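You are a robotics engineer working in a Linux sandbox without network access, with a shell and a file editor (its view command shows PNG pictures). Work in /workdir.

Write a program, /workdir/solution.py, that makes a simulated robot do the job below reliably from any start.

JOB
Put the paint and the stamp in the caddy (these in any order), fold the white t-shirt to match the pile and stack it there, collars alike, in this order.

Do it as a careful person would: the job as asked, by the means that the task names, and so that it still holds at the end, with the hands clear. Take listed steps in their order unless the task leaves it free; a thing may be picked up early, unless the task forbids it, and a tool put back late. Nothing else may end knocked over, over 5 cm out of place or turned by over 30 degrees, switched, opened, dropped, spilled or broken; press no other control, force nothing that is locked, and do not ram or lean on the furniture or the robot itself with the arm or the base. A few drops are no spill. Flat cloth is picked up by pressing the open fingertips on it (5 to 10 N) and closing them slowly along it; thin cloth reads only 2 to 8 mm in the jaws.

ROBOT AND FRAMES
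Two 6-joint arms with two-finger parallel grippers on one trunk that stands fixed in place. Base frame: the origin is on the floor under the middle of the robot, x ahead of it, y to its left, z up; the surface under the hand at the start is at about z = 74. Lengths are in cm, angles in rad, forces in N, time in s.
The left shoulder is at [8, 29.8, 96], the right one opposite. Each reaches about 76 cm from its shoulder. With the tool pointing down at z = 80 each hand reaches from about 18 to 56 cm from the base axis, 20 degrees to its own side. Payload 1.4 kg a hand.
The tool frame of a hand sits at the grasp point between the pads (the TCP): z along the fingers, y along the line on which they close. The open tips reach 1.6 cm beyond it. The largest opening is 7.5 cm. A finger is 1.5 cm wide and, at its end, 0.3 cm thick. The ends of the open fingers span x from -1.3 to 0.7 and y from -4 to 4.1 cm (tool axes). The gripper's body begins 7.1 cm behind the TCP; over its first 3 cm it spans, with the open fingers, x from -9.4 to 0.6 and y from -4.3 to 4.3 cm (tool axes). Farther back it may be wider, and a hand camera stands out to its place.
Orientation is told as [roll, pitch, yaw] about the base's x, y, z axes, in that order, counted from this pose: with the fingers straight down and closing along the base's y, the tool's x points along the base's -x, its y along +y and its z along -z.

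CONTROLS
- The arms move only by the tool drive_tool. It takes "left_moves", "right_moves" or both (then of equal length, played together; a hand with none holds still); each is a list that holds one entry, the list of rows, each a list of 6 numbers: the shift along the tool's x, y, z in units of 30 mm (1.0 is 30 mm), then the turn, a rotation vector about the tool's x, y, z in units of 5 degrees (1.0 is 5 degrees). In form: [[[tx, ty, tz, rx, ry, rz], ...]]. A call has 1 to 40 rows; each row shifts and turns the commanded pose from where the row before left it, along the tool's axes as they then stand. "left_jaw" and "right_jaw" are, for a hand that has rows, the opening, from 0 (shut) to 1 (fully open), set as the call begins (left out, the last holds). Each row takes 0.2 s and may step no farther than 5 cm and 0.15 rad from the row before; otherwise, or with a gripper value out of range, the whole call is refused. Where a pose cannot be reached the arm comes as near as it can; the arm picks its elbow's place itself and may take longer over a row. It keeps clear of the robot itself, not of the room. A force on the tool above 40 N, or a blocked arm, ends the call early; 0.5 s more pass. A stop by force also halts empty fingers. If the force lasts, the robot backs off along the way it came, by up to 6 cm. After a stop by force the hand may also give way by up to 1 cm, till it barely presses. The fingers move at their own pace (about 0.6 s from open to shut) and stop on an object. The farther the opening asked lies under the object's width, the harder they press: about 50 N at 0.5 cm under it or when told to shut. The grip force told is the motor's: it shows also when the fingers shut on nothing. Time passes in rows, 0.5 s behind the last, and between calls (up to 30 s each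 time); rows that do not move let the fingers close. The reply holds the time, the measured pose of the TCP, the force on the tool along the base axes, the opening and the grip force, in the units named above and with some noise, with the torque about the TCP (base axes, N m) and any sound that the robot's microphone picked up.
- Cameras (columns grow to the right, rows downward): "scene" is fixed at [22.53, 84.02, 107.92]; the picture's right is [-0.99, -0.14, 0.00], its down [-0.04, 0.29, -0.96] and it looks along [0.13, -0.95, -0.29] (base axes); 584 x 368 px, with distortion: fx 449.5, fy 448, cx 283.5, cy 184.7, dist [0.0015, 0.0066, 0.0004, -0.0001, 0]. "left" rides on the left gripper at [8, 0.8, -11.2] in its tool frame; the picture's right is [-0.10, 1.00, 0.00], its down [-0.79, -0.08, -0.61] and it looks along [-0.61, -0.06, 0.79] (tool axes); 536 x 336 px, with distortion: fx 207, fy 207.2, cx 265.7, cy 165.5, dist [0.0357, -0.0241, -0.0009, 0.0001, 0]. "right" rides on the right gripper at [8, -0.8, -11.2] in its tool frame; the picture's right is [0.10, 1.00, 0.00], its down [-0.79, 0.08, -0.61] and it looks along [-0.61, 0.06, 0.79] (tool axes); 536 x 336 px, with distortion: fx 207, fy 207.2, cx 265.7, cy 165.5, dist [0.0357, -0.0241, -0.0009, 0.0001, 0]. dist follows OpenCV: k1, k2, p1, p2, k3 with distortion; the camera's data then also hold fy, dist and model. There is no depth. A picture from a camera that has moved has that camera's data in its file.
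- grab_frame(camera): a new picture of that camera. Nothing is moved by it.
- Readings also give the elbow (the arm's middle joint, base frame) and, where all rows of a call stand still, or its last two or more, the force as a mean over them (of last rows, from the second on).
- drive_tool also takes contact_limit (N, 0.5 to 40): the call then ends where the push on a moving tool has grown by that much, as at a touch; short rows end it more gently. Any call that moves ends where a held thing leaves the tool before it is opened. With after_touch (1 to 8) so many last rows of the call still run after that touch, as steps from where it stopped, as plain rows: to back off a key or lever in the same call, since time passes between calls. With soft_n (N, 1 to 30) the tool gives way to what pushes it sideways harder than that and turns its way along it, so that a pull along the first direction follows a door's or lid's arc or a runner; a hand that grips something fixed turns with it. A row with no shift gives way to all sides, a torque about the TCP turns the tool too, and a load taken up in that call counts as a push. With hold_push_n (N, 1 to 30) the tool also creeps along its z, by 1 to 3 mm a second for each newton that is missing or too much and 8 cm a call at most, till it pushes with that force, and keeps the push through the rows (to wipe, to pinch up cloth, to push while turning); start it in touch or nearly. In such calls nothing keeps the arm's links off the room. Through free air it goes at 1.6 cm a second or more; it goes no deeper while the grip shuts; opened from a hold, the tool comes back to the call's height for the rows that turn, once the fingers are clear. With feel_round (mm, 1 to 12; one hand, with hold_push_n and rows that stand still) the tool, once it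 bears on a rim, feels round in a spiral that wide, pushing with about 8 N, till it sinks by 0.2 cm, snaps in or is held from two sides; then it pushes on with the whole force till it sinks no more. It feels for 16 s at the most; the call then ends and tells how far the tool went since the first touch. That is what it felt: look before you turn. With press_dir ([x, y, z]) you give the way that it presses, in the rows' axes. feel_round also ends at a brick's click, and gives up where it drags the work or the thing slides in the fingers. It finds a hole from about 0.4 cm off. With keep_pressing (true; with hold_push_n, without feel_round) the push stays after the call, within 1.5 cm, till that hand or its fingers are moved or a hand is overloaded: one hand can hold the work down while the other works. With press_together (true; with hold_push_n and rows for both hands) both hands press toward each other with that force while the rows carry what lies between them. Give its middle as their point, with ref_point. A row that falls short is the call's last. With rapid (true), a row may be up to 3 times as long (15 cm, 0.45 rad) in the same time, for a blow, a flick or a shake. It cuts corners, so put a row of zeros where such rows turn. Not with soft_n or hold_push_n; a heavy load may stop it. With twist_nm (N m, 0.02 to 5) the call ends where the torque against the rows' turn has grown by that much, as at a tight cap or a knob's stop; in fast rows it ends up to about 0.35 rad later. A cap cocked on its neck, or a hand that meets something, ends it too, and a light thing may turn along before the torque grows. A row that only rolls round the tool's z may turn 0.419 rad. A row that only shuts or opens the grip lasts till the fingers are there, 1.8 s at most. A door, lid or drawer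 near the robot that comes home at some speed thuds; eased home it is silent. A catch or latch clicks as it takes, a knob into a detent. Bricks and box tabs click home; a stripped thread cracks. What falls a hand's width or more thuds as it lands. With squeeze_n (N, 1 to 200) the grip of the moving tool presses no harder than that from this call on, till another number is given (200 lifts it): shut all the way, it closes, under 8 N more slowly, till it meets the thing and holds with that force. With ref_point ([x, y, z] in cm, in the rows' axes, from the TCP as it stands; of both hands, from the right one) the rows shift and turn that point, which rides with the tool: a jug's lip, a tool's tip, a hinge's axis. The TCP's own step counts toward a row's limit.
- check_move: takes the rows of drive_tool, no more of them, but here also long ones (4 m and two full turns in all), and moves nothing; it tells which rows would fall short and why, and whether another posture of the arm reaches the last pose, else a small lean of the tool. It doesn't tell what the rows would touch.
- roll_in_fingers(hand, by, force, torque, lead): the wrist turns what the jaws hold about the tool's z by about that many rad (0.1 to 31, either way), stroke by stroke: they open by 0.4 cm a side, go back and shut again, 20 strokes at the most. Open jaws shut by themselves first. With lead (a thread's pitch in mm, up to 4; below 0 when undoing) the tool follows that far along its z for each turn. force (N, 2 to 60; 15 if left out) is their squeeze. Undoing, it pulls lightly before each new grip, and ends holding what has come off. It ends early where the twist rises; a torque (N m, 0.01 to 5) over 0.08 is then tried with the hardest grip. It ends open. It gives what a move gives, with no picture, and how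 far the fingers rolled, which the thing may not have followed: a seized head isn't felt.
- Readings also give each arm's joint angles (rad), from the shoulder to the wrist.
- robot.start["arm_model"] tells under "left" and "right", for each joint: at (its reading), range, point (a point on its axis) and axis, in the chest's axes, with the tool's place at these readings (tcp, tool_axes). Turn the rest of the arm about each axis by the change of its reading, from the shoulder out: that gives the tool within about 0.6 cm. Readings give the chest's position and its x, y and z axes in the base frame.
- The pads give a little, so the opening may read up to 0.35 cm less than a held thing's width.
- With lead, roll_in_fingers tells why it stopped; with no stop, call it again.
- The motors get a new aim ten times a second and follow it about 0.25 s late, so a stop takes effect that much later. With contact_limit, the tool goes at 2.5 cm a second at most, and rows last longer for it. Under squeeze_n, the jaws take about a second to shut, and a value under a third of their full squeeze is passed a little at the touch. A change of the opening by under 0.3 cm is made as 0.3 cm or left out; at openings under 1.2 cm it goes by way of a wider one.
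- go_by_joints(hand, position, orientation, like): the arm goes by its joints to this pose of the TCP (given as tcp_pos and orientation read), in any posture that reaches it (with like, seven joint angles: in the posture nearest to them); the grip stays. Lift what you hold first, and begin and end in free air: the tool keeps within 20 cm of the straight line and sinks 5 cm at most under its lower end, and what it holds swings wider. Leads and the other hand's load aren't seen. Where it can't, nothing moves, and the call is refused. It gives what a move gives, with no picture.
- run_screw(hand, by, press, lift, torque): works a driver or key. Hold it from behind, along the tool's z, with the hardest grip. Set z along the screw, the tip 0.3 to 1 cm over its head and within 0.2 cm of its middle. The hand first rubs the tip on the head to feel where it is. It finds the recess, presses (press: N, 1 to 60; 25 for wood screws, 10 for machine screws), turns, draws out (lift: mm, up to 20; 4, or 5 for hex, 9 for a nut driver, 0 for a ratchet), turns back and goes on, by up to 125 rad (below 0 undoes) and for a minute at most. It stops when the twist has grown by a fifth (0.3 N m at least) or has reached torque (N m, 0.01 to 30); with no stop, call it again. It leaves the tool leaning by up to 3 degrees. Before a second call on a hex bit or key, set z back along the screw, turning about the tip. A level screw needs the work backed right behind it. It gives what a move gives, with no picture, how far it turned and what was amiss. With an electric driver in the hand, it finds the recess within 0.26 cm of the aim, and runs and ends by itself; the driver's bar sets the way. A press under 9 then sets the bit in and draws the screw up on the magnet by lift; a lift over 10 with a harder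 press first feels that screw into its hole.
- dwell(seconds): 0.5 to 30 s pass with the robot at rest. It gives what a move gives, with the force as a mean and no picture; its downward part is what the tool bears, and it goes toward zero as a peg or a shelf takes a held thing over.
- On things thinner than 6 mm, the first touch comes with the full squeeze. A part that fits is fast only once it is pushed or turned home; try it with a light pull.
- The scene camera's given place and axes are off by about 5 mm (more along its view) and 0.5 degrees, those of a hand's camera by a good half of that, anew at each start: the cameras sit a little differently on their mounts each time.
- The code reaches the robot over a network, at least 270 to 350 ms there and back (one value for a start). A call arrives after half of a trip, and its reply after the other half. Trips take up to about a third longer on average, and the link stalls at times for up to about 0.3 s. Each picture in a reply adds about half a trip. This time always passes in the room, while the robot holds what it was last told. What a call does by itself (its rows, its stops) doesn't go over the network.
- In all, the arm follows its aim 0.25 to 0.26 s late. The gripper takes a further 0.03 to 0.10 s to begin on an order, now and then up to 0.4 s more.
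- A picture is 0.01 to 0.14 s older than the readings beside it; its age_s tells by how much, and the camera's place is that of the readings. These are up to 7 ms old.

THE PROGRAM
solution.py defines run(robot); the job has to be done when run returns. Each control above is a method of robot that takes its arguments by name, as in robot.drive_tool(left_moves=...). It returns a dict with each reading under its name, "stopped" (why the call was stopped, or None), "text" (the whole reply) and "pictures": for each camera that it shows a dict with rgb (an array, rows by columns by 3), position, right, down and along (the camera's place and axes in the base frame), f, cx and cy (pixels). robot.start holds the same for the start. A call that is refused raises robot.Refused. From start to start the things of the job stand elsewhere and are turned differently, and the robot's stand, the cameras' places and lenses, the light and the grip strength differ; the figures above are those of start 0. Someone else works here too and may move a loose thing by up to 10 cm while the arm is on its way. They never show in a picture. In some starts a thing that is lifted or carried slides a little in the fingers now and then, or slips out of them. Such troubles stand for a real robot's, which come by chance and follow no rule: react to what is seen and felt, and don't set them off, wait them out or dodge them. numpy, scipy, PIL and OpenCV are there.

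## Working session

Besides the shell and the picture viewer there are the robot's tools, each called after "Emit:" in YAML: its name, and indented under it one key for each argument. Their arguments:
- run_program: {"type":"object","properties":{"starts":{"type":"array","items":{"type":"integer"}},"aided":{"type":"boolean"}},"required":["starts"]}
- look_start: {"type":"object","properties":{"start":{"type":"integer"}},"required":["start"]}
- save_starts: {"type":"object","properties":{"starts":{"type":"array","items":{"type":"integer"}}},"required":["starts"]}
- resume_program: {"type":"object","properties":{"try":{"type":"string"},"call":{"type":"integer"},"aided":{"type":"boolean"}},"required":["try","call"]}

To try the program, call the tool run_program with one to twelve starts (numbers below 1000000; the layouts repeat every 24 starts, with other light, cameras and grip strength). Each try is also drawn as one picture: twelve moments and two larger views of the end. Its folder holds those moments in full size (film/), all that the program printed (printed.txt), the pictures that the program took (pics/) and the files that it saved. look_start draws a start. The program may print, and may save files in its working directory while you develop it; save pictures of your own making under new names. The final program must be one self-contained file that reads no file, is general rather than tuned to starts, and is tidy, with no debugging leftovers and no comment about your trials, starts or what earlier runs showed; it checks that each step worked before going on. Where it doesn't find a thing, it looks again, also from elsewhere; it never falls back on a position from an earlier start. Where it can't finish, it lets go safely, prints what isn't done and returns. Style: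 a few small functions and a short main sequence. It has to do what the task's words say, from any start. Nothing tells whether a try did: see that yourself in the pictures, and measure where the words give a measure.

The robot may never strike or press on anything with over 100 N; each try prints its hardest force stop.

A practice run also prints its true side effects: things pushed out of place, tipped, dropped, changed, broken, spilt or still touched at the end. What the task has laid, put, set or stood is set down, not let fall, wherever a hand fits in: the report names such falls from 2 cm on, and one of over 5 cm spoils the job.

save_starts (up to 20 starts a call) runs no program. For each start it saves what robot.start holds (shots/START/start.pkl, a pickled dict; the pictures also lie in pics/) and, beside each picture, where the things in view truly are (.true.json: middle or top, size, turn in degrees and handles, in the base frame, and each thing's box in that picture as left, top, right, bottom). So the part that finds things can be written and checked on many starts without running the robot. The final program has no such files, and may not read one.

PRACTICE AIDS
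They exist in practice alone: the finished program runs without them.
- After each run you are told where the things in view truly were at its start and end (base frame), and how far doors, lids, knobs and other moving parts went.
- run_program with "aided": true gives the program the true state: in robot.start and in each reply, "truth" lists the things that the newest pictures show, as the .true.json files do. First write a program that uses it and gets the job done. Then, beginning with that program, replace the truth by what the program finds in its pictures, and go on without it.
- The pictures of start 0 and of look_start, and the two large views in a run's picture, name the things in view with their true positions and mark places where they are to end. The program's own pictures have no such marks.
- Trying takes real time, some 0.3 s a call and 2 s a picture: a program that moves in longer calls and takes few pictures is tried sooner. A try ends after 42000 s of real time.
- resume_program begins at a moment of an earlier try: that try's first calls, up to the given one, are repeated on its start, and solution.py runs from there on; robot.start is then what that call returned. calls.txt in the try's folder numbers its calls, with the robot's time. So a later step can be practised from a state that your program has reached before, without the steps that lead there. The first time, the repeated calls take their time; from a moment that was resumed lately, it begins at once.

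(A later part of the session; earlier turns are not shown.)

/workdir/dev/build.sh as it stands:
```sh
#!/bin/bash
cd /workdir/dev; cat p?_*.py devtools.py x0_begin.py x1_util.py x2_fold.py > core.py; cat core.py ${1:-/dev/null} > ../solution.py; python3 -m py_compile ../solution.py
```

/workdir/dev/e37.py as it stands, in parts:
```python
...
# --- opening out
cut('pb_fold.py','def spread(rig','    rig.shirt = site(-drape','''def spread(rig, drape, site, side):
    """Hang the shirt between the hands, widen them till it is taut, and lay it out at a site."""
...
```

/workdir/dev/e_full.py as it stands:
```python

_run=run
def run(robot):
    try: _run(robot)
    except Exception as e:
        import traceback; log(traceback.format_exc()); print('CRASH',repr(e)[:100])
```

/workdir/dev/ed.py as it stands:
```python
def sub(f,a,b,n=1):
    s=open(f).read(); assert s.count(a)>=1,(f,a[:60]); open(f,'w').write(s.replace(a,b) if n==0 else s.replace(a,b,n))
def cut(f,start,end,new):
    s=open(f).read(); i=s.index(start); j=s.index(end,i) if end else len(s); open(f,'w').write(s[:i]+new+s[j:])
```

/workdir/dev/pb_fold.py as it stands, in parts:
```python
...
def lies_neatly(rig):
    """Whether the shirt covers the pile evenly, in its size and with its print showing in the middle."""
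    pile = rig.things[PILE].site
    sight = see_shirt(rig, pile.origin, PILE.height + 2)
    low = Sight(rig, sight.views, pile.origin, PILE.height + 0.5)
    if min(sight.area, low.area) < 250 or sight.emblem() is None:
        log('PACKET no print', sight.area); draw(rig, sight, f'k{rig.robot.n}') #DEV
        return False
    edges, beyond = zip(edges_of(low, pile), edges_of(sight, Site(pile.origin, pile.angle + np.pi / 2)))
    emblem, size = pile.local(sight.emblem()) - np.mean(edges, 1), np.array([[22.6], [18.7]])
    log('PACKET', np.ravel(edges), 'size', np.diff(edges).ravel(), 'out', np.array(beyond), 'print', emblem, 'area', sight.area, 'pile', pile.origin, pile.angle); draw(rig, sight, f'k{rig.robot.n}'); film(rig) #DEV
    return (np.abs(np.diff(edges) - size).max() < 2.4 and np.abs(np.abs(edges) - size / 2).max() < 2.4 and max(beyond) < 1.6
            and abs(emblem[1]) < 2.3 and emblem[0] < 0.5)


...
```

```bash
cd /workdir/dev; cat p7_cloth.py; cat t61.py
```

```text
# ---------------------------------------------------------------- handling cloth

STIFFNESS = np.array([9000.0, 9000.0, 3000.0])


def tips_at(xy, height, R):
    """The pose that has the lowest point of the shut fingertips at a height over a place."""
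    return at(xy, height + 0.8 * abs(R[2, 0])) - R @ [-0.3, 0, TIP], R


def tips(rig, hand):
    p, R = rig.pose(hand)
    return p + R @ [-0.3, 0, TIP] - (TABLE + 0.8 * abs(R[2, 0])) * UP


def ground(rig, xy):
    """The height of what lies under a place: the pile or the table."""
    return PILE.height * (np.abs(rig.things[PILE].site.local(xy)) < [11.3, 9.3]).all()


def pressed(hand, pose, force):
    """The aim at which the soft joints push straight down with a force at a read pose."""
    q = joints(hand, *pose)[0]
    links, R = chain(hand, q)
    levers = (pose[0] - links[:3])[:, :2] @ way(q[0])
    bent, bent_axes = chain(hand, q + np.r_[0, force * levers / STIFFNESS, 0, 0])
    return pose[0] + bent[-1] - links[-1], bent_axes @ R.T @ pose[1]


def pinch_options(rig, hand, xy, yaw, leeway, wished=None):
    """Cost and pose of pinches with level fingertips at a yaw or, less gladly, its opposite, give or take a leeway."""
    options = []
    for off, back in product(np.linspace(-leeway, leeway, 1 + 2 * int(leeway / 0.24)), (0, np.pi)):
        twist = abs(wrap(yaw + back + off - azimuth(hand, xy)))
        options += [(0.01 * twist + 0.04 * (back + abs(off) + (abs(tilt - 0.3) if wished is None else 2 * abs(tilt - wished))),
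                     tips_at(xy, ground(rig, xy) + 2, attitude(yaw + back + off, tilt)))
                    for tilt in np.arange(-0.48, 0.85, 0.12) if twist < 2.2]
    return options


def plan_corners(rig, corners):
    """For each hand's corner (place, heading) the place and tool axes of the best pinch; and the room that they leave."""
    poses, room = choose(rig, {h: pinch_options(rig, h, xy, easier_yaw(h, xy, xy, yaw, 0)[0], 1.0)
                               for h, (xy, yaw) in corners.items()}, 4.0)
    return {h: (xy, poses[h][1]) for h, (xy, yaw) in corners.items()}, room


def plan_line(rig, places, goals, yaw, tilts=(None, None)):
    """The same for a line with a place for each hand, with the wrists set for carrying it to goals."""
    turned = bearing_of(goals) - bearing_of(places)
    poses, room = choose(rig, {h: pinch_options(rig, h, places[h], easier_yaw(h, places[h], goals[h], yaw, turned)[0], 0.3, tilt)
                               for h, tilt in zip(HANDS, tilts)}, 4.5)
    return {h: (xy, poses[h][1]) for h, xy in places.items()}, room


def grips_of(spots):
    """The tool axes of two pinches, in the frame of the line between them."""
    return {h: turn(-UP * bearing_of({g: xy for g, (xy, Q) in spots.items()})) @ R for h, (_, R) in spots.items()}


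def bearing_of(places):
    """The heading of the line from the right hand's place to the left one's, counted from straight across."""
    line = places["left"] - places["right"]
    return np.arctan2(-line[..., 0], line[..., 1])


def easier_yaw(hand, start, end, yaw, turned):
    """Of a yaw and its opposite, the one that twists a wrist less on a way along which it is turned; and how much."""
    change = turned - azimuth(hand, end) + azimuth(hand, start)
    midway = wrap(2 * (yaw - azimuth(hand, start)) + change) / 2
    return azimuth(hand, start) + midway - change / 2, abs(midway) + abs(change) / 2


def expect(rig, places, within):
    for hand, place in places.items():
        if np.linalg.norm(tips(rig, hand) - place) > within:
            raise Missed(f"the {hand} hand fell short")


def press_on(rig, spots, width, force=6.0):
    """Set open fingertips down; spots hold a place and tool axes for each hand."""
    def poses(height):
        return {h: tips_at(xy, ground(rig, xy) + height, R) for h, (xy, R) in spots.items()}

    idle = {h: parked(h) for h in HANDS if h not in spots and not holding(rig, h)}
    rig.travel(poses(3.5) | idle, jaws={h: width for h in spots})
    expect(rig, {h: [*xy, ground(rig, xy) + 3.5] for h, (xy, R) in spots.items()}, 2.5)
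    rig.move({h: [pose] for h, pose in poses(2).items()}, step=2.5)
    touch = {h: rig.as_read(h, pose) for h, pose in poses(0).items()}
    rig.drive({h: [between(rig.aim[h], p, 0.5), p] + [pressed(h, p, force * k / 3) for k in (1, 2, 3)]
               for h, p in touch.items()}, pressing=True)


def pinch(rig, spots, width=3.5):
    """Press open fingertips on cloth, shut them and lift a little; a hand that comes up empty presses again, harder."""
    for force in (6.0, 9.0):
        press_on(rig, spots, width, force)
        rig.grip({h: 0 for h in spots}, rows=1)
        rig.move({h: [tips_at(xy, ground(rig, xy) + 2.5, R)] for h, (xy, R) in spots.items()}, step=1.2,
                 jaws={h: 0 for h in spots})
        spots = {h: spot for h, spot in spots.items() if not holding(rig, h)}
        if not spots:
            return
    raise Missed("a pinch is empty")


def holding(rig, hand):
    return 0.05 < rig.opening(hand) < 2.0


def span(rig):
    return np.linalg.norm(tips(rig, "left") - tips(rig, "right"))


def twist_of(hand, pose):
    """How far a tool is turned about its own axis from its arm's heading."""
    across = perp(way(azimuth(hand, pose[0]))) @ (pose[1] @ DOWN)[:2]
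    return float(np.arctan2(across[0], across[1]))


def carrying_options(hand, point, twist, lean):
    """Cost and pose of ways to have the fingertips at a point (x, y, height), leaning outward as wished."""
    bearing = azimuth(hand, point)
    return [(0.03 * abs(tilt - lean) + 0.15 * abs(roll),
             tips_at(point, point[2], turn(np.r_[way(bearing), 0] * roll) @ attitude(bearing + twist, tilt, bearing)))
            for tilt in np.arange(-0.6, 1.9, 0.1) for roll in (0, -0.3, 0.3)]


def kept_options(hand, points, grips):
    """The same for one of two hands that should keep their grips as they are against the line between them."""
    point, R = points[hand], turn(UP * bearing_of(points)) @ grips[hand]
    twist = twist_of(hand, (point, R))
    R = turn(UP * (np.clip(twist, -1.8, 1.8) - twist)) @ R
    return [(0.1 * abs(tilt) + 0.05 * abs(roll), tips_at(point, point[2], turn(roll * unit(np.cross(R[:, 1], UP))) @ R @ turn([0, tilt, 0])))
            for tilt in np.linspace(-1.2, 1.2, 17) for roll in np.linspace(-1.2, 1.2, 17)]


def sweep(rig, paths, yaws=None, lean=0.3, grips=None, step=3.5, within=5.0, **options):
    """Carry what the hands hold along paths of (x, y, height), in step, turning them to some yaws or keeping their grips."""
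    paths = {h: np.vstack([tips(rig, h), path]) for h, path in paths.items()}
    lengths = np.max([np.linalg.norm(np.diff(path, axis=0), axis=1) for path in paths.values()], 0)
    marks = np.r_[0, np.cumsum(lengths)]
    first = {h: twist_of(h, rig.pose(h)) for h in paths}
    last = {h: np.clip(wrap(yaws[h] - azimuth(h, paths[h][-1])) if yaws else first[h], -1.8, 1.8) for h in paths}
    stops = []
    for s in np.concatenate([np.linspace(a, b, 2 + int((b - a) / 12))[1:] for a, b in zip(marks, marks[1:])]):
        points = {h: np.array([np.interp(s, marks, c) for c in path.T]) for h, path in paths.items()}
        poses, room = choose(rig, {h: kept_options(h, points, grips) if grips else
                                   carrying_options(h, points[h], first[h] + s / marks[-1] * (last[h] - first[h]), lean) for h in paths}, 2.0)
        stops.append(poses)
        if room < 0.03: log('   stop', room, len(poses) > 1 and apart(poses), *[p[0] for p in poses.values()]) #DEV
    rig.move({h: [poses[h] for poses in stops] for h in paths}, step=step, swing=0.14, **options)
    expect(rig, {h: path[-1] for h, path in paths.items()}, within)
    if not all(holding(rig, h) for h in paths):
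        raise Missed("the cloth has slipped out")


def lay(rig, site, half, path, yaws=None, **options):
    """Carry the line of cloth between the hands till it lies across a site, and along a path of (ahead, height) there."""
    now = {h: tips(rig, h) for h in HANDS}
    first, turned = bearing_of(now), bearing_of(site.ends(0, half)) - bearing_of(now)
    start, goal = (now["left"] + now["right"]) / 2, np.r_[site(path[0][0], 0), path[0][1]]
    stops = []
    for share in np.linspace(0, 1, 2 + int(max(abs(turned) / 0.4, np.linalg.norm(goal - start) / 15)))[1:]:
        middle = start + [share, share, share ** 0.5 if goal[2] > start[2] else share] * (goal - start)
        width = span(rig) / 2 + share ** 0.5 * (abs(half) - span(rig) / 2)
        stops.append((Site(middle[:2], first + share * turned).ends(0, width), middle[2]))
    stops += [(site.ends(ahead, half), height) for ahead, height in path[1:]]
    yaws = yaws or {h: twist_of(h, rig.pose(h)) + azimuth(h, now[h]) + turned for h in HANDS}
    sweep(rig, {h: [(*places[h], height) for places, height in stops] for h in HANDS}, yaws, pressing=True, **options)


def let_go(rig, hands, width=3.5):
    rig.grip({h: width for h in hands}, rows=1, squeeze_n=200)
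    rig.move({h: [rig.raised(h, rig.pose(h), min(rig.pose(h)[0][2] + rise, TABLE + 50)) for rise in (2, 8)] for h in hands})
from fake import *
import sys,time
S.film=lambda rig:None; S.log=lambda *a:None
for f in sorted(sum([glob.glob('/workdir/runs/'+g+'/k*.pkl') for g in sys.argv[1:]],[])):
    rig,plan,sight,pk=case(f); places=S.fold_line(sight,plan,9); marks={}
    P,LG=S.pinch,S.let_go
    def pinch(rig,*a): P(rig,*a); marks['pinch']={h:rig.read(h) for h in S.HANDS}; rig.robot.track.clear()
    def lg(rig,*a): marks['end']={h:rig.read(h) for h in S.HANDS}; marks['track']=list(rig.robot.track); rig.robot.track.clear(); LG(rig,*a); marks['track'].append({h:sum([t[h] for t in rig.robot.track],[]) for h in S.HANDS})
    S.pinch,S.let_go=pinch,lg; t0=time.time()
    S.fold_onto_pile(rig,plan,places); S.pinch,S.let_go=P,LG; t0=time.time()-t0
    def A(poses):
        line=S.unit((poses['left'][0]-poses['right'][0])[:2]); out=S.perp(line)*(-np.sign(plan.half))
        return np.array([lean(rig,h,poses[h],line*(1 if h=='left' else -1),out)[:2] for h in S.HANDS[::plan.collar]])
    a,b=A(marks['pinch']),A(marks['end']); T=marks['track']; top=A({h:T[1][h][-1] for h in S.HANDS}); far=A({h:T[2][h][-1] for h in S.HANDS})
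    G=[min(S.apart({h:t[h][k] for h in S.HANDS},1) for k in range(len(t['left']))) for t in T]; J=[min(S.joints(h,*p)[1] for h in S.HANDS for p in t[h]) for t in T]
    print(f.split('/')[-2][1:].replace('_start','/').ljust(6),plan.collar,'lean',np.round(a[:,1]),'d',np.round(b[:,1]-a[:,1]),'roll',np.round(b[:,0]),'top',np.round(top[:,1]-a[:,1]),np.round(top[:,0]),'far',np.round(far[:,1]-a[:,1]),np.round(far[:,0]),'gaps',np.round(G),'J',np.round(min(J),2),'rows',[len(t['left'])-1 for t in T][:5],round(t0))
```

```bash
cd /workdir/dev; cat p3_rig.py; cat p8_shirt.py
```

```text
# ---------------------------------------------------------------- moving

# Balls (x, y, z, radius) that cover the parts of an arm, each in the axes of its part.
LINKS = [np.linspace([0, 0, 6, 5.2], [0, 0, 28, 5.2], 5),
         np.vstack([np.linspace([-7.5, 0, 2.5, 4.6], [0.8, 0, 24, 4.0], 7)]
                   + [np.linspace([-4.8, y, 1.2, 2.7], [-2.1, y / 4, 11.3, 2.7], 4) for y in (-8, 8)]),
         np.array([(0, -1.1, 1, 4), (0, 1.1, 1, 4), (-6.3, 0, 5, 3.4), (-6.7, 0, 7.8, 3.4)])]
PALM = np.array([(-4.4, 0, z, 3.1) for z in (-19.6, -15.5, -11.5)] + [(8.4, 0, -12, 1.8), (4, 0, -12.5, 1.3)]
                + [(x, y, -6.9, 1.5) for x in (-8.2, -1.6) for y in (-5.1, -1.7, 1.7, 5.1)])
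FINGER = np.array([(-0.2, 0.3, 1.2, 0.9), (-1.8, 0.4, -1.2, 1.3), (-4.5, 0.8, -3.3, 1.3), (-7.8, 1.2, -5.2, 1.2),
                   (-0.4, 1.4, -4.6, 1.4)])


def arm_balls(hand, pose, opening):
    """The balls of an arm at a pose: those of its links, of its palm, and last those of its fingers."""
    q = joints(hand, *pose)[0]
    finger = FINGER + [0, opening / 2, 0, 0]
    frames = [turn(UP * q[0]) @ turn([0, angle, 0]) for angle in (q[1], q[1] + q[2], q[1:4].sum() + KINK)] + [pose[1]]
    parts = LINKS + [np.vstack([PALM, finger, finger * [1, -1, 1, 1]])]
    return np.vstack([np.column_stack([origin + balls[:, :3] @ axes.T, balls[:, 3]])
                      for origin, axes, balls in zip([*chain(hand, q)[0][:3], pose[0]], frames, parts)])


class Rig:
    """The robot, steered by world poses: pairs of a TCP and the tool's axes."""

    def __init__(self, robot):
        self.robot, self.now = robot, robot.start
        self.error = {h: np.zeros(len(ERROR_SIZE)) for h in HANDS}
        self.cast = {h: np.zeros(2) for h in HANDS}
        self.aim = {h: self.read(h) for h in HANDS}
        self.table, self.things, self.obstacles = None, {}, {}
        self.heap, self.shirt, self.cuffs = None, None, None
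        self.mounts = {h: View(self, h, robot.start["pictures"][h]).mount[0] for h in HANDS}

    def note(self, thing):
        self.things[thing.kind], self.obstacles[thing.kind.name] = thing, thing.posts()
        return thing

    @contextmanager
    def ignoring(self, *names):
        """Leave some obstacles out of account for a while."""
        hidden = {name: self.obstacles.pop(name) for name in names if name in self.obstacles}
        try:
            yield
        finally:
            self.obstacles = hidden | self.obstacles

    @contextmanager
    def minding(self, cloth, height):
        """Count places that the shirt covers as an obstacle for a while."""
        self.obstacles["shirt"] = np.array([(*xy, 1.5, height) for xy in cloth])
        try:
            yield
        finally:
            del self.obstacles["shirt"]

    def read(self, hand):
        R = Rotation.from_euler("xyz", self.now[hand + "_orientation"]).as_matrix() @ DOWN
        return np.array(self.now[hand + "_tcp_pos"], float), R

    def pose(self, hand):
        return corrected(hand, self.read(hand), self.error[hand])

    def opening(self, hand):
        return self.now[hand + "_opening"]

    def as_read(self, hand, pose):
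        p, R = pose
        for _ in range(3):
            q, Q = corrected(hand, (p, R), self.error[hand])
            p, R = p + pose[0] - q, pose[1] @ Q.T @ R
        return p, R

    def stance(self, hand, pose, opening):
        """The arm's balls at a pose, and its room: above zero where it's clear of its shelf, the table and the things."""
        p, R = corrected(hand, pose, self.error[hand])
        read = 2 * pose[0] - p, pose[1] @ R.T @ pose[1]
        room, balls = joints(hand, *read)[1], arm_balls(hand, read, opening)
        lower = balls[len(LINKS[0]):]
        gaps = np.linalg.norm(np.maximum(np.abs(lower[:, :3]) - [16.6, 43.7, 87], 0), axis=1)
        xy, height = (lower[:, :2] + pose[0][:2] - read[0][:2]), lower[:, 2] + pose[0][2] - read[0][2] - TABLE
        gaps = np.minimum(gaps, np.where((lower[:, :3] - read[0]) @ read[1][:, 2] < -4, height - 0.5, np.inf))
        for posts in self.obstacles.values():
            aside = np.maximum(cdist(xy, posts[:, :2]) - posts[:, 2], 0)
            gaps = np.minimum(gaps, np.hypot(aside, np.maximum(height[:, None] - posts[:, 3], 0)).min(1) - 0.5)
        return min(room, (gaps - lower[:, 3] - 0.5).min() / 10), balls

    def room(self, hand, pose, opening=4.5):
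        return self.stance(hand, pose, opening)[0]

    def look(self, hand):
        """A picture, taken again if the arm had not yet come to rest."""
        for _ in range(3):
            view = View(self, hand, self.robot.grab_frame(camera=hand)["pictures"][hand])
            if np.linalg.norm(view.mount[0] - self.mounts[hand]) < 0.3:
                break
            self.now = self.robot.dwell(seconds=0.5)
        return view

    def play(self, paths, **options):
        """One call of the robot, with a row for each read pose."""
        for hand, path in paths.items():
            rows = [np.r_[R.T @ (q - p) / 3, Rotation.from_matrix(R.T @ Q).as_rotvec(degrees=True) / 5].tolist()
                    for (p, R), (q, Q) in zip([self.aim[hand]] + path, path)]
            options[hand + "_moves"], self.aim[hand] = [rows], path[-1]
        self.now = self.robot.drive_tool(**options)

    def drive(self, paths, jaws=None, pressing=False, **options):
        """Play lists of read poses; tell whether they ran to their end.  A row that an arm nearly reaches is passed over."""
        count = max(map(len, paths.values()))
        paths = {h: path + path[-1:] * (count - len(path)) for h, path in paths.items()}
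        options.update({h + "_jaw": float(np.clip(width / 7.5, 0, 1)) for h, width in (jaws or {}).items()})
        for _ in range(count // 40 + 7):
            self.play({h: path[:40] for h, path in paths.items()}, **options)
            whole = not self.now["stopped"] and "out of reach" not in self.now["text"]
            for hand in paths:
                if not whole:
                    self.aim[hand] = self.read(hand)
                elif not pressing:
                    self.aim[hand] = between(self.aim[hand], self.read(hand), 0.4)
            near = re.search(r"\(row (\d+):[^)]*short by [0-2]\.", self.now["text"])
            paths = {h: path[int(near[1]) if near else 40:] for h, path in paths.items()}
            if self.now["stopped"] or not (whole or near) or not all(paths.values()):
                return whole
            rows = max(rows_for(self.aim[h], path[0], 4.8, 0.145) for h, path in paths.items())
            paths = {h: [between(self.aim[h], path[0], i / rows) for i in range(1, rows)] + path for h, path in paths.items()}
        return False

    def move(self, goals, step=3.0, swing=0.12, hold=0, **options):
        """Take hands in step through their lists of world poses, along straight lines."""
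        legs = {h: [self.aim[h]] + [self.as_read(h, pose) for pose in poses] for h, poses in goals.items()}
        paths = {h: [] for h in goals}
        for k in range(min(map(len, legs.values())) - 1):
            rows = max(rows_for(leg[k], leg[k + 1], step, swing) for leg in legs.values())
            for hand, leg in legs.items():
                paths[hand] += [between(leg[k], leg[k + 1], (i + 1) / rows) for i in range(rows)]
        return self.drive({h: path + path[-1:] * hold for h, path in paths.items()}, **options)

    def raised(self, hand, pose, z):
        """A pose straight above another, leaning outward as far as the arm needs for it."""
        p = np.array([*pose[0][:2], z])
        axis = np.r_[-perp(way(azimuth(hand, p))), 0]
        poses = {lean: (p, turn(axis * lean) @ pose[1]) for lean in np.arange(0, 0.9, 0.05)}
        return poses[max(poses, key=lambda lean: min(joints(hand, *self.as_read(hand, poses[lean]))[1], 0.09) - 0.05 * lean)]

    def way_to(self, hand, goal):
        """Rows that take a hand to a pose by its joints, over whatever stands on the table."""
        ends = self.pose(hand), goal
        far = np.linalg.norm((ends[0][0] - goal[0])[:2]) > 3
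        stops = [self.raised(hand, end, TABLE + 13) for end in ends if far and end[0][2] < TABLE + 12.5] + [goal]
        stops = [self.aim[hand]] + [self.as_read(hand, stop) for stop in stops]
        return sum((by_joints(hand, a, b) for a, b in zip(stops, stops[1:])), [])

    def travel(self, goals, **options):
        """Take empty hands to world poses; one that can't go on draws back toward its own side and tries again."""
        for _ in range(3):
            paths = {h: self.way_to(h, goal) for h, goal in goals.items()}
            if len(paths) == 2:
                in_turn = [{h: paths[h], other(h): [self.aim[other(h)]] * len(paths[h]) + paths[other(h)]} for h in HANDS]
                paths = min([paths] + in_turn, key=crowding)
            self.drive(paths, **options)
            stuck = {h: self.aim[h] for h in goals if f"{h} hand out of reach" in self.now["text"]}
            if not stuck:
                return
            self.drive({h: [(p + 4 * unit(BASE[h] + [36, 0, -4] - p), R)] for h, (p, R) in stuck.items()})

    def settle(self, goals, within=0.25):
        """Make up for what friction holds the hands back by."""
        for _ in range(2):
            off = {h: [goal] for h, goal in goals.items() if np.linalg.norm(self.pose(h)[0] - goal[0]) > within}
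            if not off:
                return
            self.aim.update({h: self.read(h) for h in off})
            self.move(off)

    def grip(self, jaws, rows=3, **options):
        return self.drive({h: [self.aim[h]] * rows for h in jaws}, jaws, pressing=True, **options)


def gaps_between(left, right):
    """The gap between the two arms, for each set of balls of the left one and each of the right."""
    left, right = np.array(left), np.array(right)
    spans = cdist(left[..., :3].reshape(-1, 3), right[..., :3].reshape(-1, 3)).reshape(left.shape[:2] + right.shape[:2])
    return (spans - left[0, :, 3, None, None] - right[0, :, 3]).min((1, 3))


def apart(poses, opening=7.5):
    return gaps_between(*[[arm_balls(h, poses[h], opening)] for h in HANDS])[0, 0]


def crowding(paths):
    """By how much, summed over the rows of two paths, the arms come nearer to each other than is comfortable."""
    return sum(max(0, 7 - apart({h: path[min(k, len(path) - 1)] for h, path in paths.items()})) ** 4
               for k in range(max(map(len, paths.values()))))


def choose(rig, options, opening):
    """From each hand's list of (cost, pose): the poses that are best together, and the least room they leave."""
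    rooms, costs, balls, poses = [], [], [], []
    for hand in sorted(options):
        found = [(*rig.stance(hand, pose, opening), cost, pose) for cost, pose in options[hand]]
        found = sorted(found, key=lambda o: o[2] - min(o[0], 0.1))[:50]
        for column, values in zip((rooms, balls, costs, poses), zip(*found)):
            column.append(values)
    rooms, costs = list(np.meshgrid(*rooms, indexing="ij")), np.meshgrid(*costs, indexing="ij")
    if len(options) == 2:
        rooms.append((gaps_between(*balls) - 1) / 35)
    worth = np.minimum(rooms, 0.1).sum(0) + 3 * np.minimum(rooms, 0.02).sum(0) - np.sum(costs, 0)
    best = np.unravel_index(np.argmax(worth), worth.shape)
    return {h: found[k] for h, found, k in zip(sorted(options), poses, best)}, np.min(rooms, 0)[best]


def between(a, b, share):
    spin = Rotation.from_matrix(a[1].T @ b[1]).as_rotvec()
    return a[0] + share * (b[0] - a[0]), a[1] @ turn(share * spin)


def rows_for(a, b, step, swing):
    angle = Rotation.from_matrix(a[1].T @ b[1]).magnitude()
    return max(1, int(np.ceil(max(np.linalg.norm(b[0] - a[0]) / step, angle / swing))))


def by_joints(hand, a, b):
    """Rows from one pose to another along which the joints turn evenly."""
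    qa, qb = joints(hand, *a)[0], joints(hand, *b)[0]
    if rows_for(a, b, 20, 0.5) == 1:
        rows = rows_for(a, b, 4, 0.14)
        return [between(a, b, (i + 1) / rows) for i in range(rows)]
    for rows in range(rows_for(a, b, 4.5, 0.14), 100):
        path = [a] + [(p[-1], R) for p, R in (chain(hand, q) for q in np.linspace(qa, qb, rows + 1)[1:-1])] + [b]
        path = [(np.array([*p[:2], max(p[2], min(a[0][2], b[0][2]))]), R) for p, R in path]
        counts = [rows_for(s, t, 4.8, 0.145) for s, t in zip(path, path[1:])]
        if max(counts[1:-1], default=1) == 1:
            break
    return [between(s, t, (i + 1) / count) for s, t, count in zip(path, path[1:], counts) for i in range(count)]


def outlook(hand, swing, radius, height, yaw=0.0, tilt=0.0):
    """A pose given round an arm's base, in degrees that count toward the robot's middle."""
    swing, yaw = np.radians([swing, swing + yaw]) * (1 if hand == "right" else -1)
    return at(BASE[hand][:2] + radius * way(swing), height), attitude(yaw, np.radians(tilt), swing)


def vantage(rig, hand, xy, distance=32.0, twist=0.0):
    """The pose from which a hand's camera looks most steeply down on a place, or None."""
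    bearing = azimuth(hand, xy)
    for tilt in np.arange(-0.3, 1.0, 0.08):
        for share in (1.0, 0.85):
            R = attitude(bearing + twist, tilt, bearing)
            p = at(xy, 0) - R @ (distance * share * np.array([-0.29, 0, 0.96]) + [8, 0, -11.2])
            if p[2] > TABLE + 12.5 and rig.room(hand, (p, R), 7.5) > 0.09:
                return p, R
    return None


def nearer(xy):
    return "left" if xy[1] > 0 else "right"


def parked(hand):
    return outlook(hand, -35, 24, 26)


# ---------------------------------------------------------------- seeing the shirt

class Sight:
    """The shirt from above."""

    def __init__(self, rig, views, near, height=0.5):
        self.views, self.grid = views, Grid(np.array(near[:2]) - 42, np.array(near[:2]) + 42, 0.25)
        self.hues, self.seen = from_above(views, self.grid, height)
        inside = rig.table.grid.value(rig.table.inside, self.grid.xy)
        self.on_table = inside > 0.3
        cloth = white(self.hues) & (self.seen > 0) & self.on_table
        # The floor is as pale as the shirt, and a strip of it may show inside the table's edge.
        cloth &= (inside > 2) | self.grid.opened(cloth, 1.25)
        plain = largest(self.grid.closed(self.grid.opened(cloth, 0.5), 0.75))
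        dotted = self.grid.opened(self.grid.closed(cloth & convex(plain), 1.25), 1.0)
        self.mask = ndimage.binary_fill_holes(largest(plain | dotted))
        self.cells = self.grid.xy[self.mask]
        self.area = len(self.cells) * self.grid.cell ** 2
        self.middle = self.cells.mean(0) if self.area else np.array(near[:2])

    def blind_spot(self):
        """The middle of the largest patch on or beside the shirt that no picture shows well."""
        blind = (self.grid.distance(self.mask) < 2) & (self.seen < 0.011) & self.on_table & (self.grid.xy[..., 0] > 18)
        blind = largest(blind)
        return self.grid.xy[blind].mean(0) if blind.sum() * self.grid.cell ** 2 > 3 else None

    def hull(self):
        return cv2.approxPolyDP(cv2.convexHull(self.cells.astype(np.float32)), 1.8, True)[:, 0].astype(float)

    def corner(self, direction, inset=1.9):
        """Where to pinch the corner that sticks out farthest in a direction, and the heading in which it points."""
        if not self.area:
            raise Missed("no cloth where it was expected")
        far = self.cells @ direction
        tip = self.cells[(far > far.max() - 0.3) & (np.linalg.norm(self.cells - self.cells[np.argmax(far)], axis=1) < 3)].mean(0)
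        outward = unit(tip - self.cells[np.linalg.norm(self.cells - tip, axis=1) < 4.5].mean(0))
        return tip - inset * outward, heading(outward)

    def sharpness(self, xy, radius=5.0):
        """The share of the surroundings of a place that isn't cloth."""
        return 1 - (np.linalg.norm(self.cells - xy, axis=1) < radius).sum() * (self.grid.cell / radius) ** 2 / np.pi

    def emblem(self):
        """The middle of the print on the chest; None if it doesn't show."""
        spots = printed(self.grid, self.hues, self.mask)
        return spots.mean(0) if len(spots) * self.grid.cell ** 2 > 5 else None

    def extent(self, site, aside):
        """From where to where ahead the shirt reaches, along a line that runs to the side of a site."""
        ahead, beside = site.local(self.cells).T
        ahead = ahead[abs(beside - aside) < 0.6]
        return (ahead.min(), ahead.max()) if len(ahead) else (0.0, 0.0)

    def sides(self, site, levels):
        """The same across a site, at some distances ahead."""
        return np.array([self.extent(Site(site.origin, site.angle + np.pi / 2), -ahead) for ahead in levels])


def see_shirt(rig, near, height=0.5):
    """Take pictures until the whole shirt has been seen."""
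    views, spot = [], near
    for twist in (0.0, 0.0, 0.7, -0.7, 0.0, 1.2, -1.2):
        hand = nearer(spot)
        pose = vantage(rig, hand, spot, 36, twist)
        if pose is not None:
            rig.travel({hand: pose, other(hand): parked(other(hand))}, jaws={hand: 7.5})
            views.append(rig.look(hand))
        sight = Sight(rig, views, near, height)
        spot = sight.blind_spot()
        if spot is None:
            break
    return sight


def find_shirt(rig):
    """See the shirt where it was left, or else look for it all over the table."""
    for _ in range(3):
        near, sight = rig.shirt, see_shirt(rig, rig.shirt)
        rig.shirt = sight.middle if sight.area > 120 else largest_white(rig, tour(rig)).mean(0)
        if sight.area > 120 and np.linalg.norm(sight.middle - near) < 16:
            return sight
    raise Failed("the shirt was not found")


def largest_white(rig, views):
    """The places of the table that the largest white thing covers."""
    grid = rig.table.grid
    hues, seen = from_above(views, grid, 2)
    cells = grid.xy[largest(grid.opened(white(hues) & (seen > 0) & (rig.table.inside > 1), 1.5))]
    if not len(cells):
        raise Failed("the shirt was not found")
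    return cells


def body_of(sight):
    """The likeliest frame at the middle of the hem that faces the collar, and its flaw: under 1 if the shirt lies open."""
    hull, levels, found = sight.hull(), np.arange(7, 20, 2.0), [(None, np.inf)]
    for site in [Site((a + b) / 2, heading(perp(b - a))) for a, b in zip(hull, np.roll(hull, -1, 0)) if np.linalg.norm(b - a) > 16]:
        for _ in range(3):
            site = Site(site(np.median([sight.extent(site, b)[0] for b in range(-9, 10, 3)]), 0), site.angle)
            slope, offset = np.polyfit(levels, sight.sides(site, levels).mean(1), 1)
            site = Site(site(0, offset), site.angle + np.arctan(slope))
        widths, sleeves = np.diff(sight.sides(site, levels)), np.abs(sight.sides(site, range(22, 44))).max(0)
        hems, tops = np.transpose([sight.extent(site, b) for b in (-8, -4, 0, 4, 8)])
        found.append((site, max(np.abs(widths - 31).max() / 2.5, np.ptp(hems) / 2.5, (31.5 - tops.min()) / 2.5, (20 - sleeves.min()) / 3)))
    return min(found, key=lambda option: option[1])


def loose_corners(sight):
    """For a shirt that lies folded once: the corner that is likely a sleeve, the apex, and 1 if the first is the left one
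    as seen from the hem, else -1.  None for a heap."""
    hull = sight.hull()
    a, b = max(zip(hull, np.roll(hull, -1, 0)), key=lambda side: np.linalg.norm(side[1] - side[0]))
    base = Site((a + b) / 2, heading(perp(b - a)))
    tops, ends = ({side: sight.corner(unit(side * base.aside + lead * base.ahead)) for side in (1, -1)} for lead in (1.7, 0.25))
    hem = max(ends, key=lambda side: base.local(tops[side][0])[0] + 10 * sight.sharpness(ends[side][0], 14))
    if np.linalg.norm(b - a) > 34 and base.local(tops[hem][0])[0] > 14 and np.linalg.norm(tops[hem][0] - ends[-hem][0]) > 20:
        return ends[-hem], tops[hem], -hem
    return None
```

```bash
cd /workdir/dev; ./build.sh e_full.py; time python3 t61.py '038_*' 2>&1 | cut -c1-260; cat fake.py | head -60
```

```text
38/120 1 lean [ 47. -42.] d [ 9. -4.] roll [-10. -17.] top [33. 26.] [-36. -43.] far [ 0. -0.] [ -8. -25.] gaps [4. 4. 5. 5. 5. 5.] J 0.09 rows [14, 24, 12, 10, 1] 6
38/121 1 lean [ 41. -27.] d [10.  1.] roll [ -1. -13.] top [41. 13.] [-111.  -36.] far [-0.  0.] [-7. -4.] gaps [4. 4. 4. 4. 6. 6.] J 0.11 rows [15, 30, 15, 10, 1] 6
38/121 1 lean [ 41. -27.] d [17.  0.] roll [-13.  -4.] top [41. 13.] [-111.  -36.] far [-0.  0.] [-7. -4.] gaps [5. 4. 5. 5. 6. 6.] J 0.1 rows [14, 30, 12, 11, 1] 6
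38/123 -1 lean [-0. -7.] d [0. 6.] roll [  0. -43.] top [-5.  8.] [ 34. -69.] far [-1. -4.] [  9. -51.] gaps [4. 4. 5. 8. 8. 6.] J 0.1 rows [15, 17, 12, 10, 1] 6
38/124 1 lean [ 40. -40.] d [13. -3.] roll [-26. -24.] top [33. 25.] [ 15. -43.] far [ 1. -1.] [-27. -27.] gaps [5. 4. 5. 4. 6. 6.] J 0.1 rows [14, 22, 13, 10, 1] 6
38/125 -1 lean [-7.  0.] d [-3. 13.] roll [  6. -59.] top [-15.  45.] [ 38. -65.] far [-11.  12.] [ 31. -51.] gaps [4. 4. 4. 4. 4. 2.] J 0.03 rows [16, 17, 12, 10, 1] 5
38/127 -1 lean [-47.  41.] d [0. 6.] roll [ 14. -46.] top [6. 5.] [ 37. -70.] far [ 0. -3.] [ 13. -46.] gaps [4. 4. 4. 9. 9. 8.] J -0.01 rows [15, 20, 12, 10, 1] 6
38/129 1 lean [ 43. -14.] d [28.  0.] roll [-24.  -2.] top [26. -5.] [ 47. -36.] far [ 14. -14.] [  1. -22.] gaps [4. 4. 5. 4. 4. 4.] J 0.1 rows [14, 18, 12, 11, 1] 6
38/129 1 lean [ 43. -14.] d [31.  0.] roll [-21.  -2.] top [31. -6.] [ 19. -28.] far [ 10. -14.] [ -7. -22.] gaps [3. 4. 5. 3. 3. 3.] J 0.09 rows [15, 17, 12, 12, 1] 6
38/132 1 lean [ 48. -21.] d [ 9. -0.] roll [14. -1.] top [27.  1.] [ 49. -26.] far [ 1. -8.] [ 15. -27.] gaps [4. 5. 4. 2. 2. 2.] J 0.1 rows [14, 21, 12, 10, 1] 6
38/133 1 lean [40.  0.] d [26. -0.] roll [-20.  -0.] top [ 25. -10.] [ 56. -33.] far [ 4. -8.] [  4. -24.] gaps [2. 5. 4. 4. 4. 4.] J 0.09 rows [18, 19, 13, 10, 1] 6
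38/142 -1 lean [-14.  44.] d [ -0. -10.] roll [ -1. -48.] top [-11. -14.] [ 33. -68.] far [-20. -13.] [ 31. -55.] gaps [ 5.  4.  5.  5. 10.  9.] J 0.09 rows [14, 15, 12, 10, 1] 5
"""replay of the last fold on a fake robot"""
import core as S, numpy as np, glob, re, os
from scipy.spatial.transform import Rotation
os.makedirs('/tmp/dry_start0',exist_ok=True); os.chdir('/tmp/dry_start0')
class Fake:
    Refused=RuntimeError
    def __init__(s,rig): s.start=dict(rig.now); s.now=dict(rig.now); s.track=[]; s.n=0
    def drive_tool(s,**k):
        n=dict(s.now); n['text']=''; n['stopped']=None; P={}
        for h in S.HANDS:
            p=np.array(n[h+'_tcp_pos'],float); R=Rotation.from_euler('xyz',n[h+'_orientation']).as_matrix()@S.DOWN; P[h]=[(p,R)]
            if h+'_moves' in k:
                for r in k[h+'_moves'][0]:
                    r=np.array(r); p=p+R@r[:3]*3; R=R@Rotation.from_rotvec(r[3:]*5,degrees=True).as_matrix(); P[h].append((p,R))
                n[h+'_tcp_pos']=list(p); n[h+'_orientation']=list(Rotation.from_matrix(R@S.DOWN).as_euler('xyz'))
            if h+'_jaw' in k: n[h+'_opening']=max(0.3,7.5*k[h+'_jaw'])
        s.track.append(P); s.now=n; return n
def vec(s): return np.array([float(x) for x in s.split()])
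def case(f):
    """f: k pickle -> rig, plan, sight, packet line"""
    rk,_,tk=S.load(f); d=f.rsplit('/',1)[0]; n=int(f.split('/k')[-1][:-4])
    hn=max(m for m in (int(g.split('/h')[-1][:-4]) for g in glob.glob(d+'/h*.pkl')) if m<n)
    rig,views,t=S.load(f'{d}/h{hn}.pkl'); L=open(d+'/log.txt').read().split('\n')
    end=max(i for i,l in enumerate(L) if re.match(r'#(\d+) ',l) and int(l[1:].split()[0])<=n)
    pl=[l for l in L[:end] if l.startswith('PLAN')][-1]; m=re.search(r'held (-?\d) collar (-?\d) pile \[(.*?)\] crease \[(.*?)\] (\S+)',pl)
    plan=S.Stacking(int(m[1]),int(m[2])); plan.crease=S.Site(S.np.array(vec(m[4])),float(m[5])); plan.pile=rk.things[S.PILE]
    sight=S.Sight(rig,views,rig.shirt,1.0); rig.home=rig.things[S.PILE]; rig.note(rk.things[S.PILE]); rig.robot=Fake(rig); rig.aim={h:rig.read(h) for h in S.HANDS}
    return rig,plan,sight,[l for l in L[end:] if l.startswith('PACKET')][0]
def lean(rig,h,pose,collar_dir,out_dir):
    """lean of the fingers along the line (away from the other hand +), across (outward +), and the jaw's yaw off the line"""
    R=S.corrected(h,pose,rig.error[h])[1]; z=R[:,2]; y=R[:,1]
    return np.degrees([np.arctan2(z[:2]@collar_dir,-z[2]),np.arcsin(z[:2]@out_dir),np.arcsin(np.sign(y[:2]@out_dir)*(y[:2]@collar_dir)),np.arcsin(np.sign(y[:2]@out_dir)*y[2])])
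real	1m13.608s
user	1m10.482s
sys	0m3.293s
```

```bash
cd /workdir/dev; python3 - <<'E'
from ed import *
sub('pb_fold.py','np.array([[22.6], [18.7]])','np.array([[22.3], [18.7]])')
E
cd ../runs; for d in 038_*; do echo "== $d"; grep -E "^(LIE|MISSED|LENGTH|PACKET|HALVED|   hold)" $d/log.txt | awk '{ if ($1=="LIE") printf "\n  L%s a%d f%s fl%s c%s w%s |", $2,$4,substr($6,1,1),$8,substr($10,1,1),substr($12,1,4); else if ($1=="hold") printf " %s(%s)", $2,$NF; else if ($1=="LENGTH") printf " len%d",$2; else if ($1=="MISSED") printf " MISSED:%s %s %s",$3,$4,$5; else printf " %s",$1 }'; echo; done | cut -c1-200
```

```text
== 038_start120

  L0 a330 fT flinf cF wNone | len41 len44 len40 len45
  L1 a914 fT fl4.06 cF wNone | [](0.38)
  L2 a1326 fF fl0.54 cF wNone | ['BY_SLEEVES'](-0.01)
  L3 a1272 fT fl0.37 cF wNone | ['BY_HEM'](0.26)
  L4 a1375 fT fl0.41 cF w(arr | HALVED PACKET
== 038_start121

  L0 a321 fF flinf cF wNone | len38 len52
  L1 a1034 fF fl2.41 cF wNone | ['BY_SLEEVES'](-0.06) ['TO_SWAP'](0.14)
  L2 a787 fF fl3.64 cT wNone | ['BY_SLEEVES'](0.12)
  L3 a1077 fF fl0.41 cF wNone | ['BY_HEM'](0.27)
  L4 a1365 fT fl0.41 cF w(arr | HALVED PACKET
  L0 a228 fT flinf cF wNone | len42 len35 len36 len41
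  L1 a935 fF fl3.55 cF wNone | [](0.13)
  L2 a1312 fT fl1.55 cF wNone | ['BY_SLEEVES'](-0.09) ['TO_SWAP'](0.11)
  L3 a678 fT fl5.21 cT wNone | ['BY_SLEEVES'](0.12)
  L4 a1130 fT fl0.37 cF wNone | ['BY_HEM'](0.29)
  L5 a1380 fT fl0.36 cF w(arr | HALVED PACKET
== 038_start123

  L0 a341 fT flinf cF wNone | len42 len50
  L1 a783 fF fl4.59 cF wNone | [](0.29)
  L2 a1081 fT fl2.66 cF wNone | [](0.25) MISSED:left hand fell
  L3 a1106 fF fl1.53 cF wNone | len45 len44 len41 len51
  L4 a836 fF fl4.08 cF wNone | ['BY_SLEEVES'](0.14)
  L5 a755 fF fl4.52 cF wNone | ['BY_SLEEVES'](-1.92) ['TO_SWAP'](-0.22) len44 len48
  L6 a1045 fT fl0.83 cF wNone | ['BY_HEM'](0.2)
  L7 a1362 fF fl0.76 cF wNone | ['BY_SLEEVES'](-1.64) ['TO_SWAP'](0.1)
  L8 a861 fF fl3.12 cT wNone | ['BY_SLEEVES'](0.12)
  L9 a1015 fF fl0.64 cF wNone | ['BY_HEM'](0.26)
  L10 a1295 fT fl0.79 cF w(arr | HALVED PACKET
== 038_start124

  L0 a335 fF flinf cF wNone | len21 len45 len44 len45
  L1 a741 fT fl4.05 cF wNone | len49
  L2 a769 fT fl3.87 cF wNone | [](0.1)
  L3 a859 fF fl3.17 cF wNone | len46 len48
  L4 a930 fT fl2.6 cF wNone | ['BY_SLEEVES'](0.11)
  L5 a1040 fT fl0.93 cF wNone | ['BY_HEM'](0.27)
  L6 a1382 fT fl0.35 cF w(arr | HALVED PACKET
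== 038_start125

  L0 a330 fT flinf cF wNone | len37 len45 len51
  L1 a889 fT fl4.36 cF wNone | [](0.15) MISSED:left hand fell
  L2 a1162 fF fl0.68 cF wNone | ['BY_HEM'](0.12)
  L3 a1202 fF fl1.17 cF wNone | ['BY_SLEEVES'](-1.46) ['TO_SWAP'](0.2)
  L4 a1071 fF fl2.07 cT wNone | ['BY_SLEEVES'](0.1)
  L5 a1156 fF fl0.48 cF wNone | ['BY_HEM'](0.21)
  L6 a1322 fT fl0.55 cF w(arr | HALVED PACKET
  L0 a305 fT flinf cF wNone | len34 len38 len42 len44
  L1 a767 fT fl4.73 cF wNone | ['BY_SLEEVES'](-1.68) ['TO_SWAP'](0.15)
  L2 a789 fF fl4.07 cT wNone |
== 038_start127

  L0 a327 fT flinf cF wNone | len36 len52
  L1 a974 fT fl2.57 cF wNone | ['BY_SLEEVES'](-2.7) ['TO_SWAP'](0.18)
  L2 a629 fF fl5.93 cT wNone | ['BY_SLEEVES'](0.2)
  L3 a1224 fT fl0.35 cF wNone | ['BY_HEM'](0.18)
  L4 a1225 fT fl0.72 cF w(arr | HALVED PACKET
  L0 a328 fT fl11.68 cF wNone | len29 len46
  L1 a899 fF fl2.6 cF wNone | ['BY_SLEEVES'](0.21)
  L2 a1072 fF fl0.62 cF wNone | ['BY_HEM'](0.21)
  L3 a1180 fT fl1.36 cF wNone | ['BY_SLEEVES'](0.1)
  L4 a1205 fT fl0.37 cF wNone | ['BY_HEM'](0.22)
  L5 a1297 fT fl1.03 cF wNone | ['BY_SLEEVES'](0.14)
  L6 a1218 fT fl0.46 cF wNone | ['BY_HEM'](0.24)
  L7 a1294 fT fl0.73 cF w(arr | HALVED
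  L0 a728 fT fl4.0 cT wNone |
== 038_start128

  L0 a322 fT flinf cF wNone | len38 len41 len44 len45
  L1 a963 fF fl2.4 cF wNone | ['BY_SLEEVES'](-0.05) ['TO_SWAP'](0.2)
  L2 a701 fF fl5.18 cT wNone | ['BY_SLEEVES'](0.11)
  L3 a1106 fF fl0.5 cF wNone | ['BY_HEM'](0.21)
  L4 a1379 fT fl0.32 cF w(arr | HALVED MISSED:left hand fell
  L0 a310 fF flinf cF wNone | len45 len36 len40 len40
  L1 a781 fT fl5.02 cF wNone | [](0.11)
  L2 a709 fF fl4.68 cF wNone | len47
  L3 a1080 fF fl0.61 cF wNone |
== 038_start129

  L0 a329 fT flinf cF wNone | len37 len50
  L1 a734 fT fl4.15 cF wNone | [](0.19)
  L2 a985 fF fl0.69 cF wNone | ['BY_HEM'](-0.09) ['BY_HEM'](0.12)
  L3 a1307 fT fl0.28 cF w(arr | HALVED PACKET
  L0 a260 fF fl12.4 cF wNone | len45 len41 len43 len41
  L1 a557 fF fl6.53 cF wNone | ['BY_SLEEVES'](0.04) MISSED:left hand fell
  L2 a554 fF fl6.59 cF wNone | ['BY_SLEEVES'](0.04)
  L3 a923 fT fl2.5 cF wNone | ['BY_SLEEVES'](-0.2) ['TO_SWAP'](0.12)
  L4 a785 fF fl2.89 cT wNone | ['BY_SLEEVES'](0.1)
  L5 a1009 fT fl1.27 cF wNone | ['BY_HEM'](0.23)
  L6 a1359 fT fl0.36 cF w(arr | HALVED PACKET
== 038_start132

  L0 a341 fF flinf cF wNone | len43 len43 len47
  L1 a1104 fF fl0.5 cF wNone | ['BY_HEM'](0.23)
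  L2 a1408 fT fl0.41 cF w(arr | HALVED PACKET
  L0 a293 fT flinf cF wNone | len33 len41 len27 len40
  L1 a534 fF fl10.97 cF wNone | len46 len34 len35 len48
  L2 a910 fT fl3.97 cF wNone |
== 038_start133

  L0 a325 fT flinf cF wNone | len37 len41 len47
  L1 a817 fT fl3.23 cF wNone | [](0.22)
  L2 a1041 fF fl0.78 cF wNone | ['BY_HEM'](-0.0) MISSED:left hand fell
  L3 a1050 fF fl0.99 cF wNone | ['BY_SLEEVES'](0.14) MISSED:left hand fell
  L4 a393 fF fl7.41 cF wNone | len42 len44 len42 len50
  L5 a1036 fT fl2.28 cF wNone | ['BY_SLEEVES'](0.17)
  L6 a1338 fT fl0.29 cF w(arr | HALVED PACKET
== 038_start137

  L0 a335 fF flinf cF wNone | len40 len39 len41 len46
  L1 a897 fF fl3.09 cF wNone | ['BY_SLEEVES'](-0.06) ['TO_SWAP'](0.29)
  L2 a804 fT fl4.33 cT wNone | ['BY_SLEEVES'](0.1)
  L3 a973 fT fl3.11 cF wNone | len48
  L4 a805 fT fl4.4 cF wNone | len47
  L5 a756 fT fl5.38 cF wNone | ['BY_SLEEVES'](0.21)
  L6 a779 fT fl4.24 cF wNone | len45 len39 len39 len45
  L7 a744 fF fl4.75 cF wNone | ['BY_SLEEVES'](0.05)
  L8 a845 fF fl3.27 cF wNone | ['BY_SLEEVES'](0.11)
  L9 a934 fT fl2.87 cF wNone |
== 038_start142

  L0 a327 fF flinf cF wNone | len36 len48
  L1 a1006 fT fl2.39 cF wNone | ['BY_SLEEVES'](-2.15) ['TO_SWAP'](0.18)
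  L2 a614 fF fl6.09 cT wNone | ['BY_SLEEVES'](0.14)
  L3 a1123 fT fl0.42 cF wNone | ['BY_HEM'](0.22)
  L4 a1322 fT fl0.43 cF w(arr | HALVED PACKET
  L0 a282 fT flinf cF wNone | len40 len47
  L1 a789 fT fl4.39 cF wNone | [](0.16) MISSED:left hand fell
  L2 a695 fT fl5.15 cF wNone | len44 len50
  L3 a1063 fF fl2.36 cF wNone | ['BY_SLEEVES'](0.2)
  L4 a1150 fT fl0.37 cF wNone |
```

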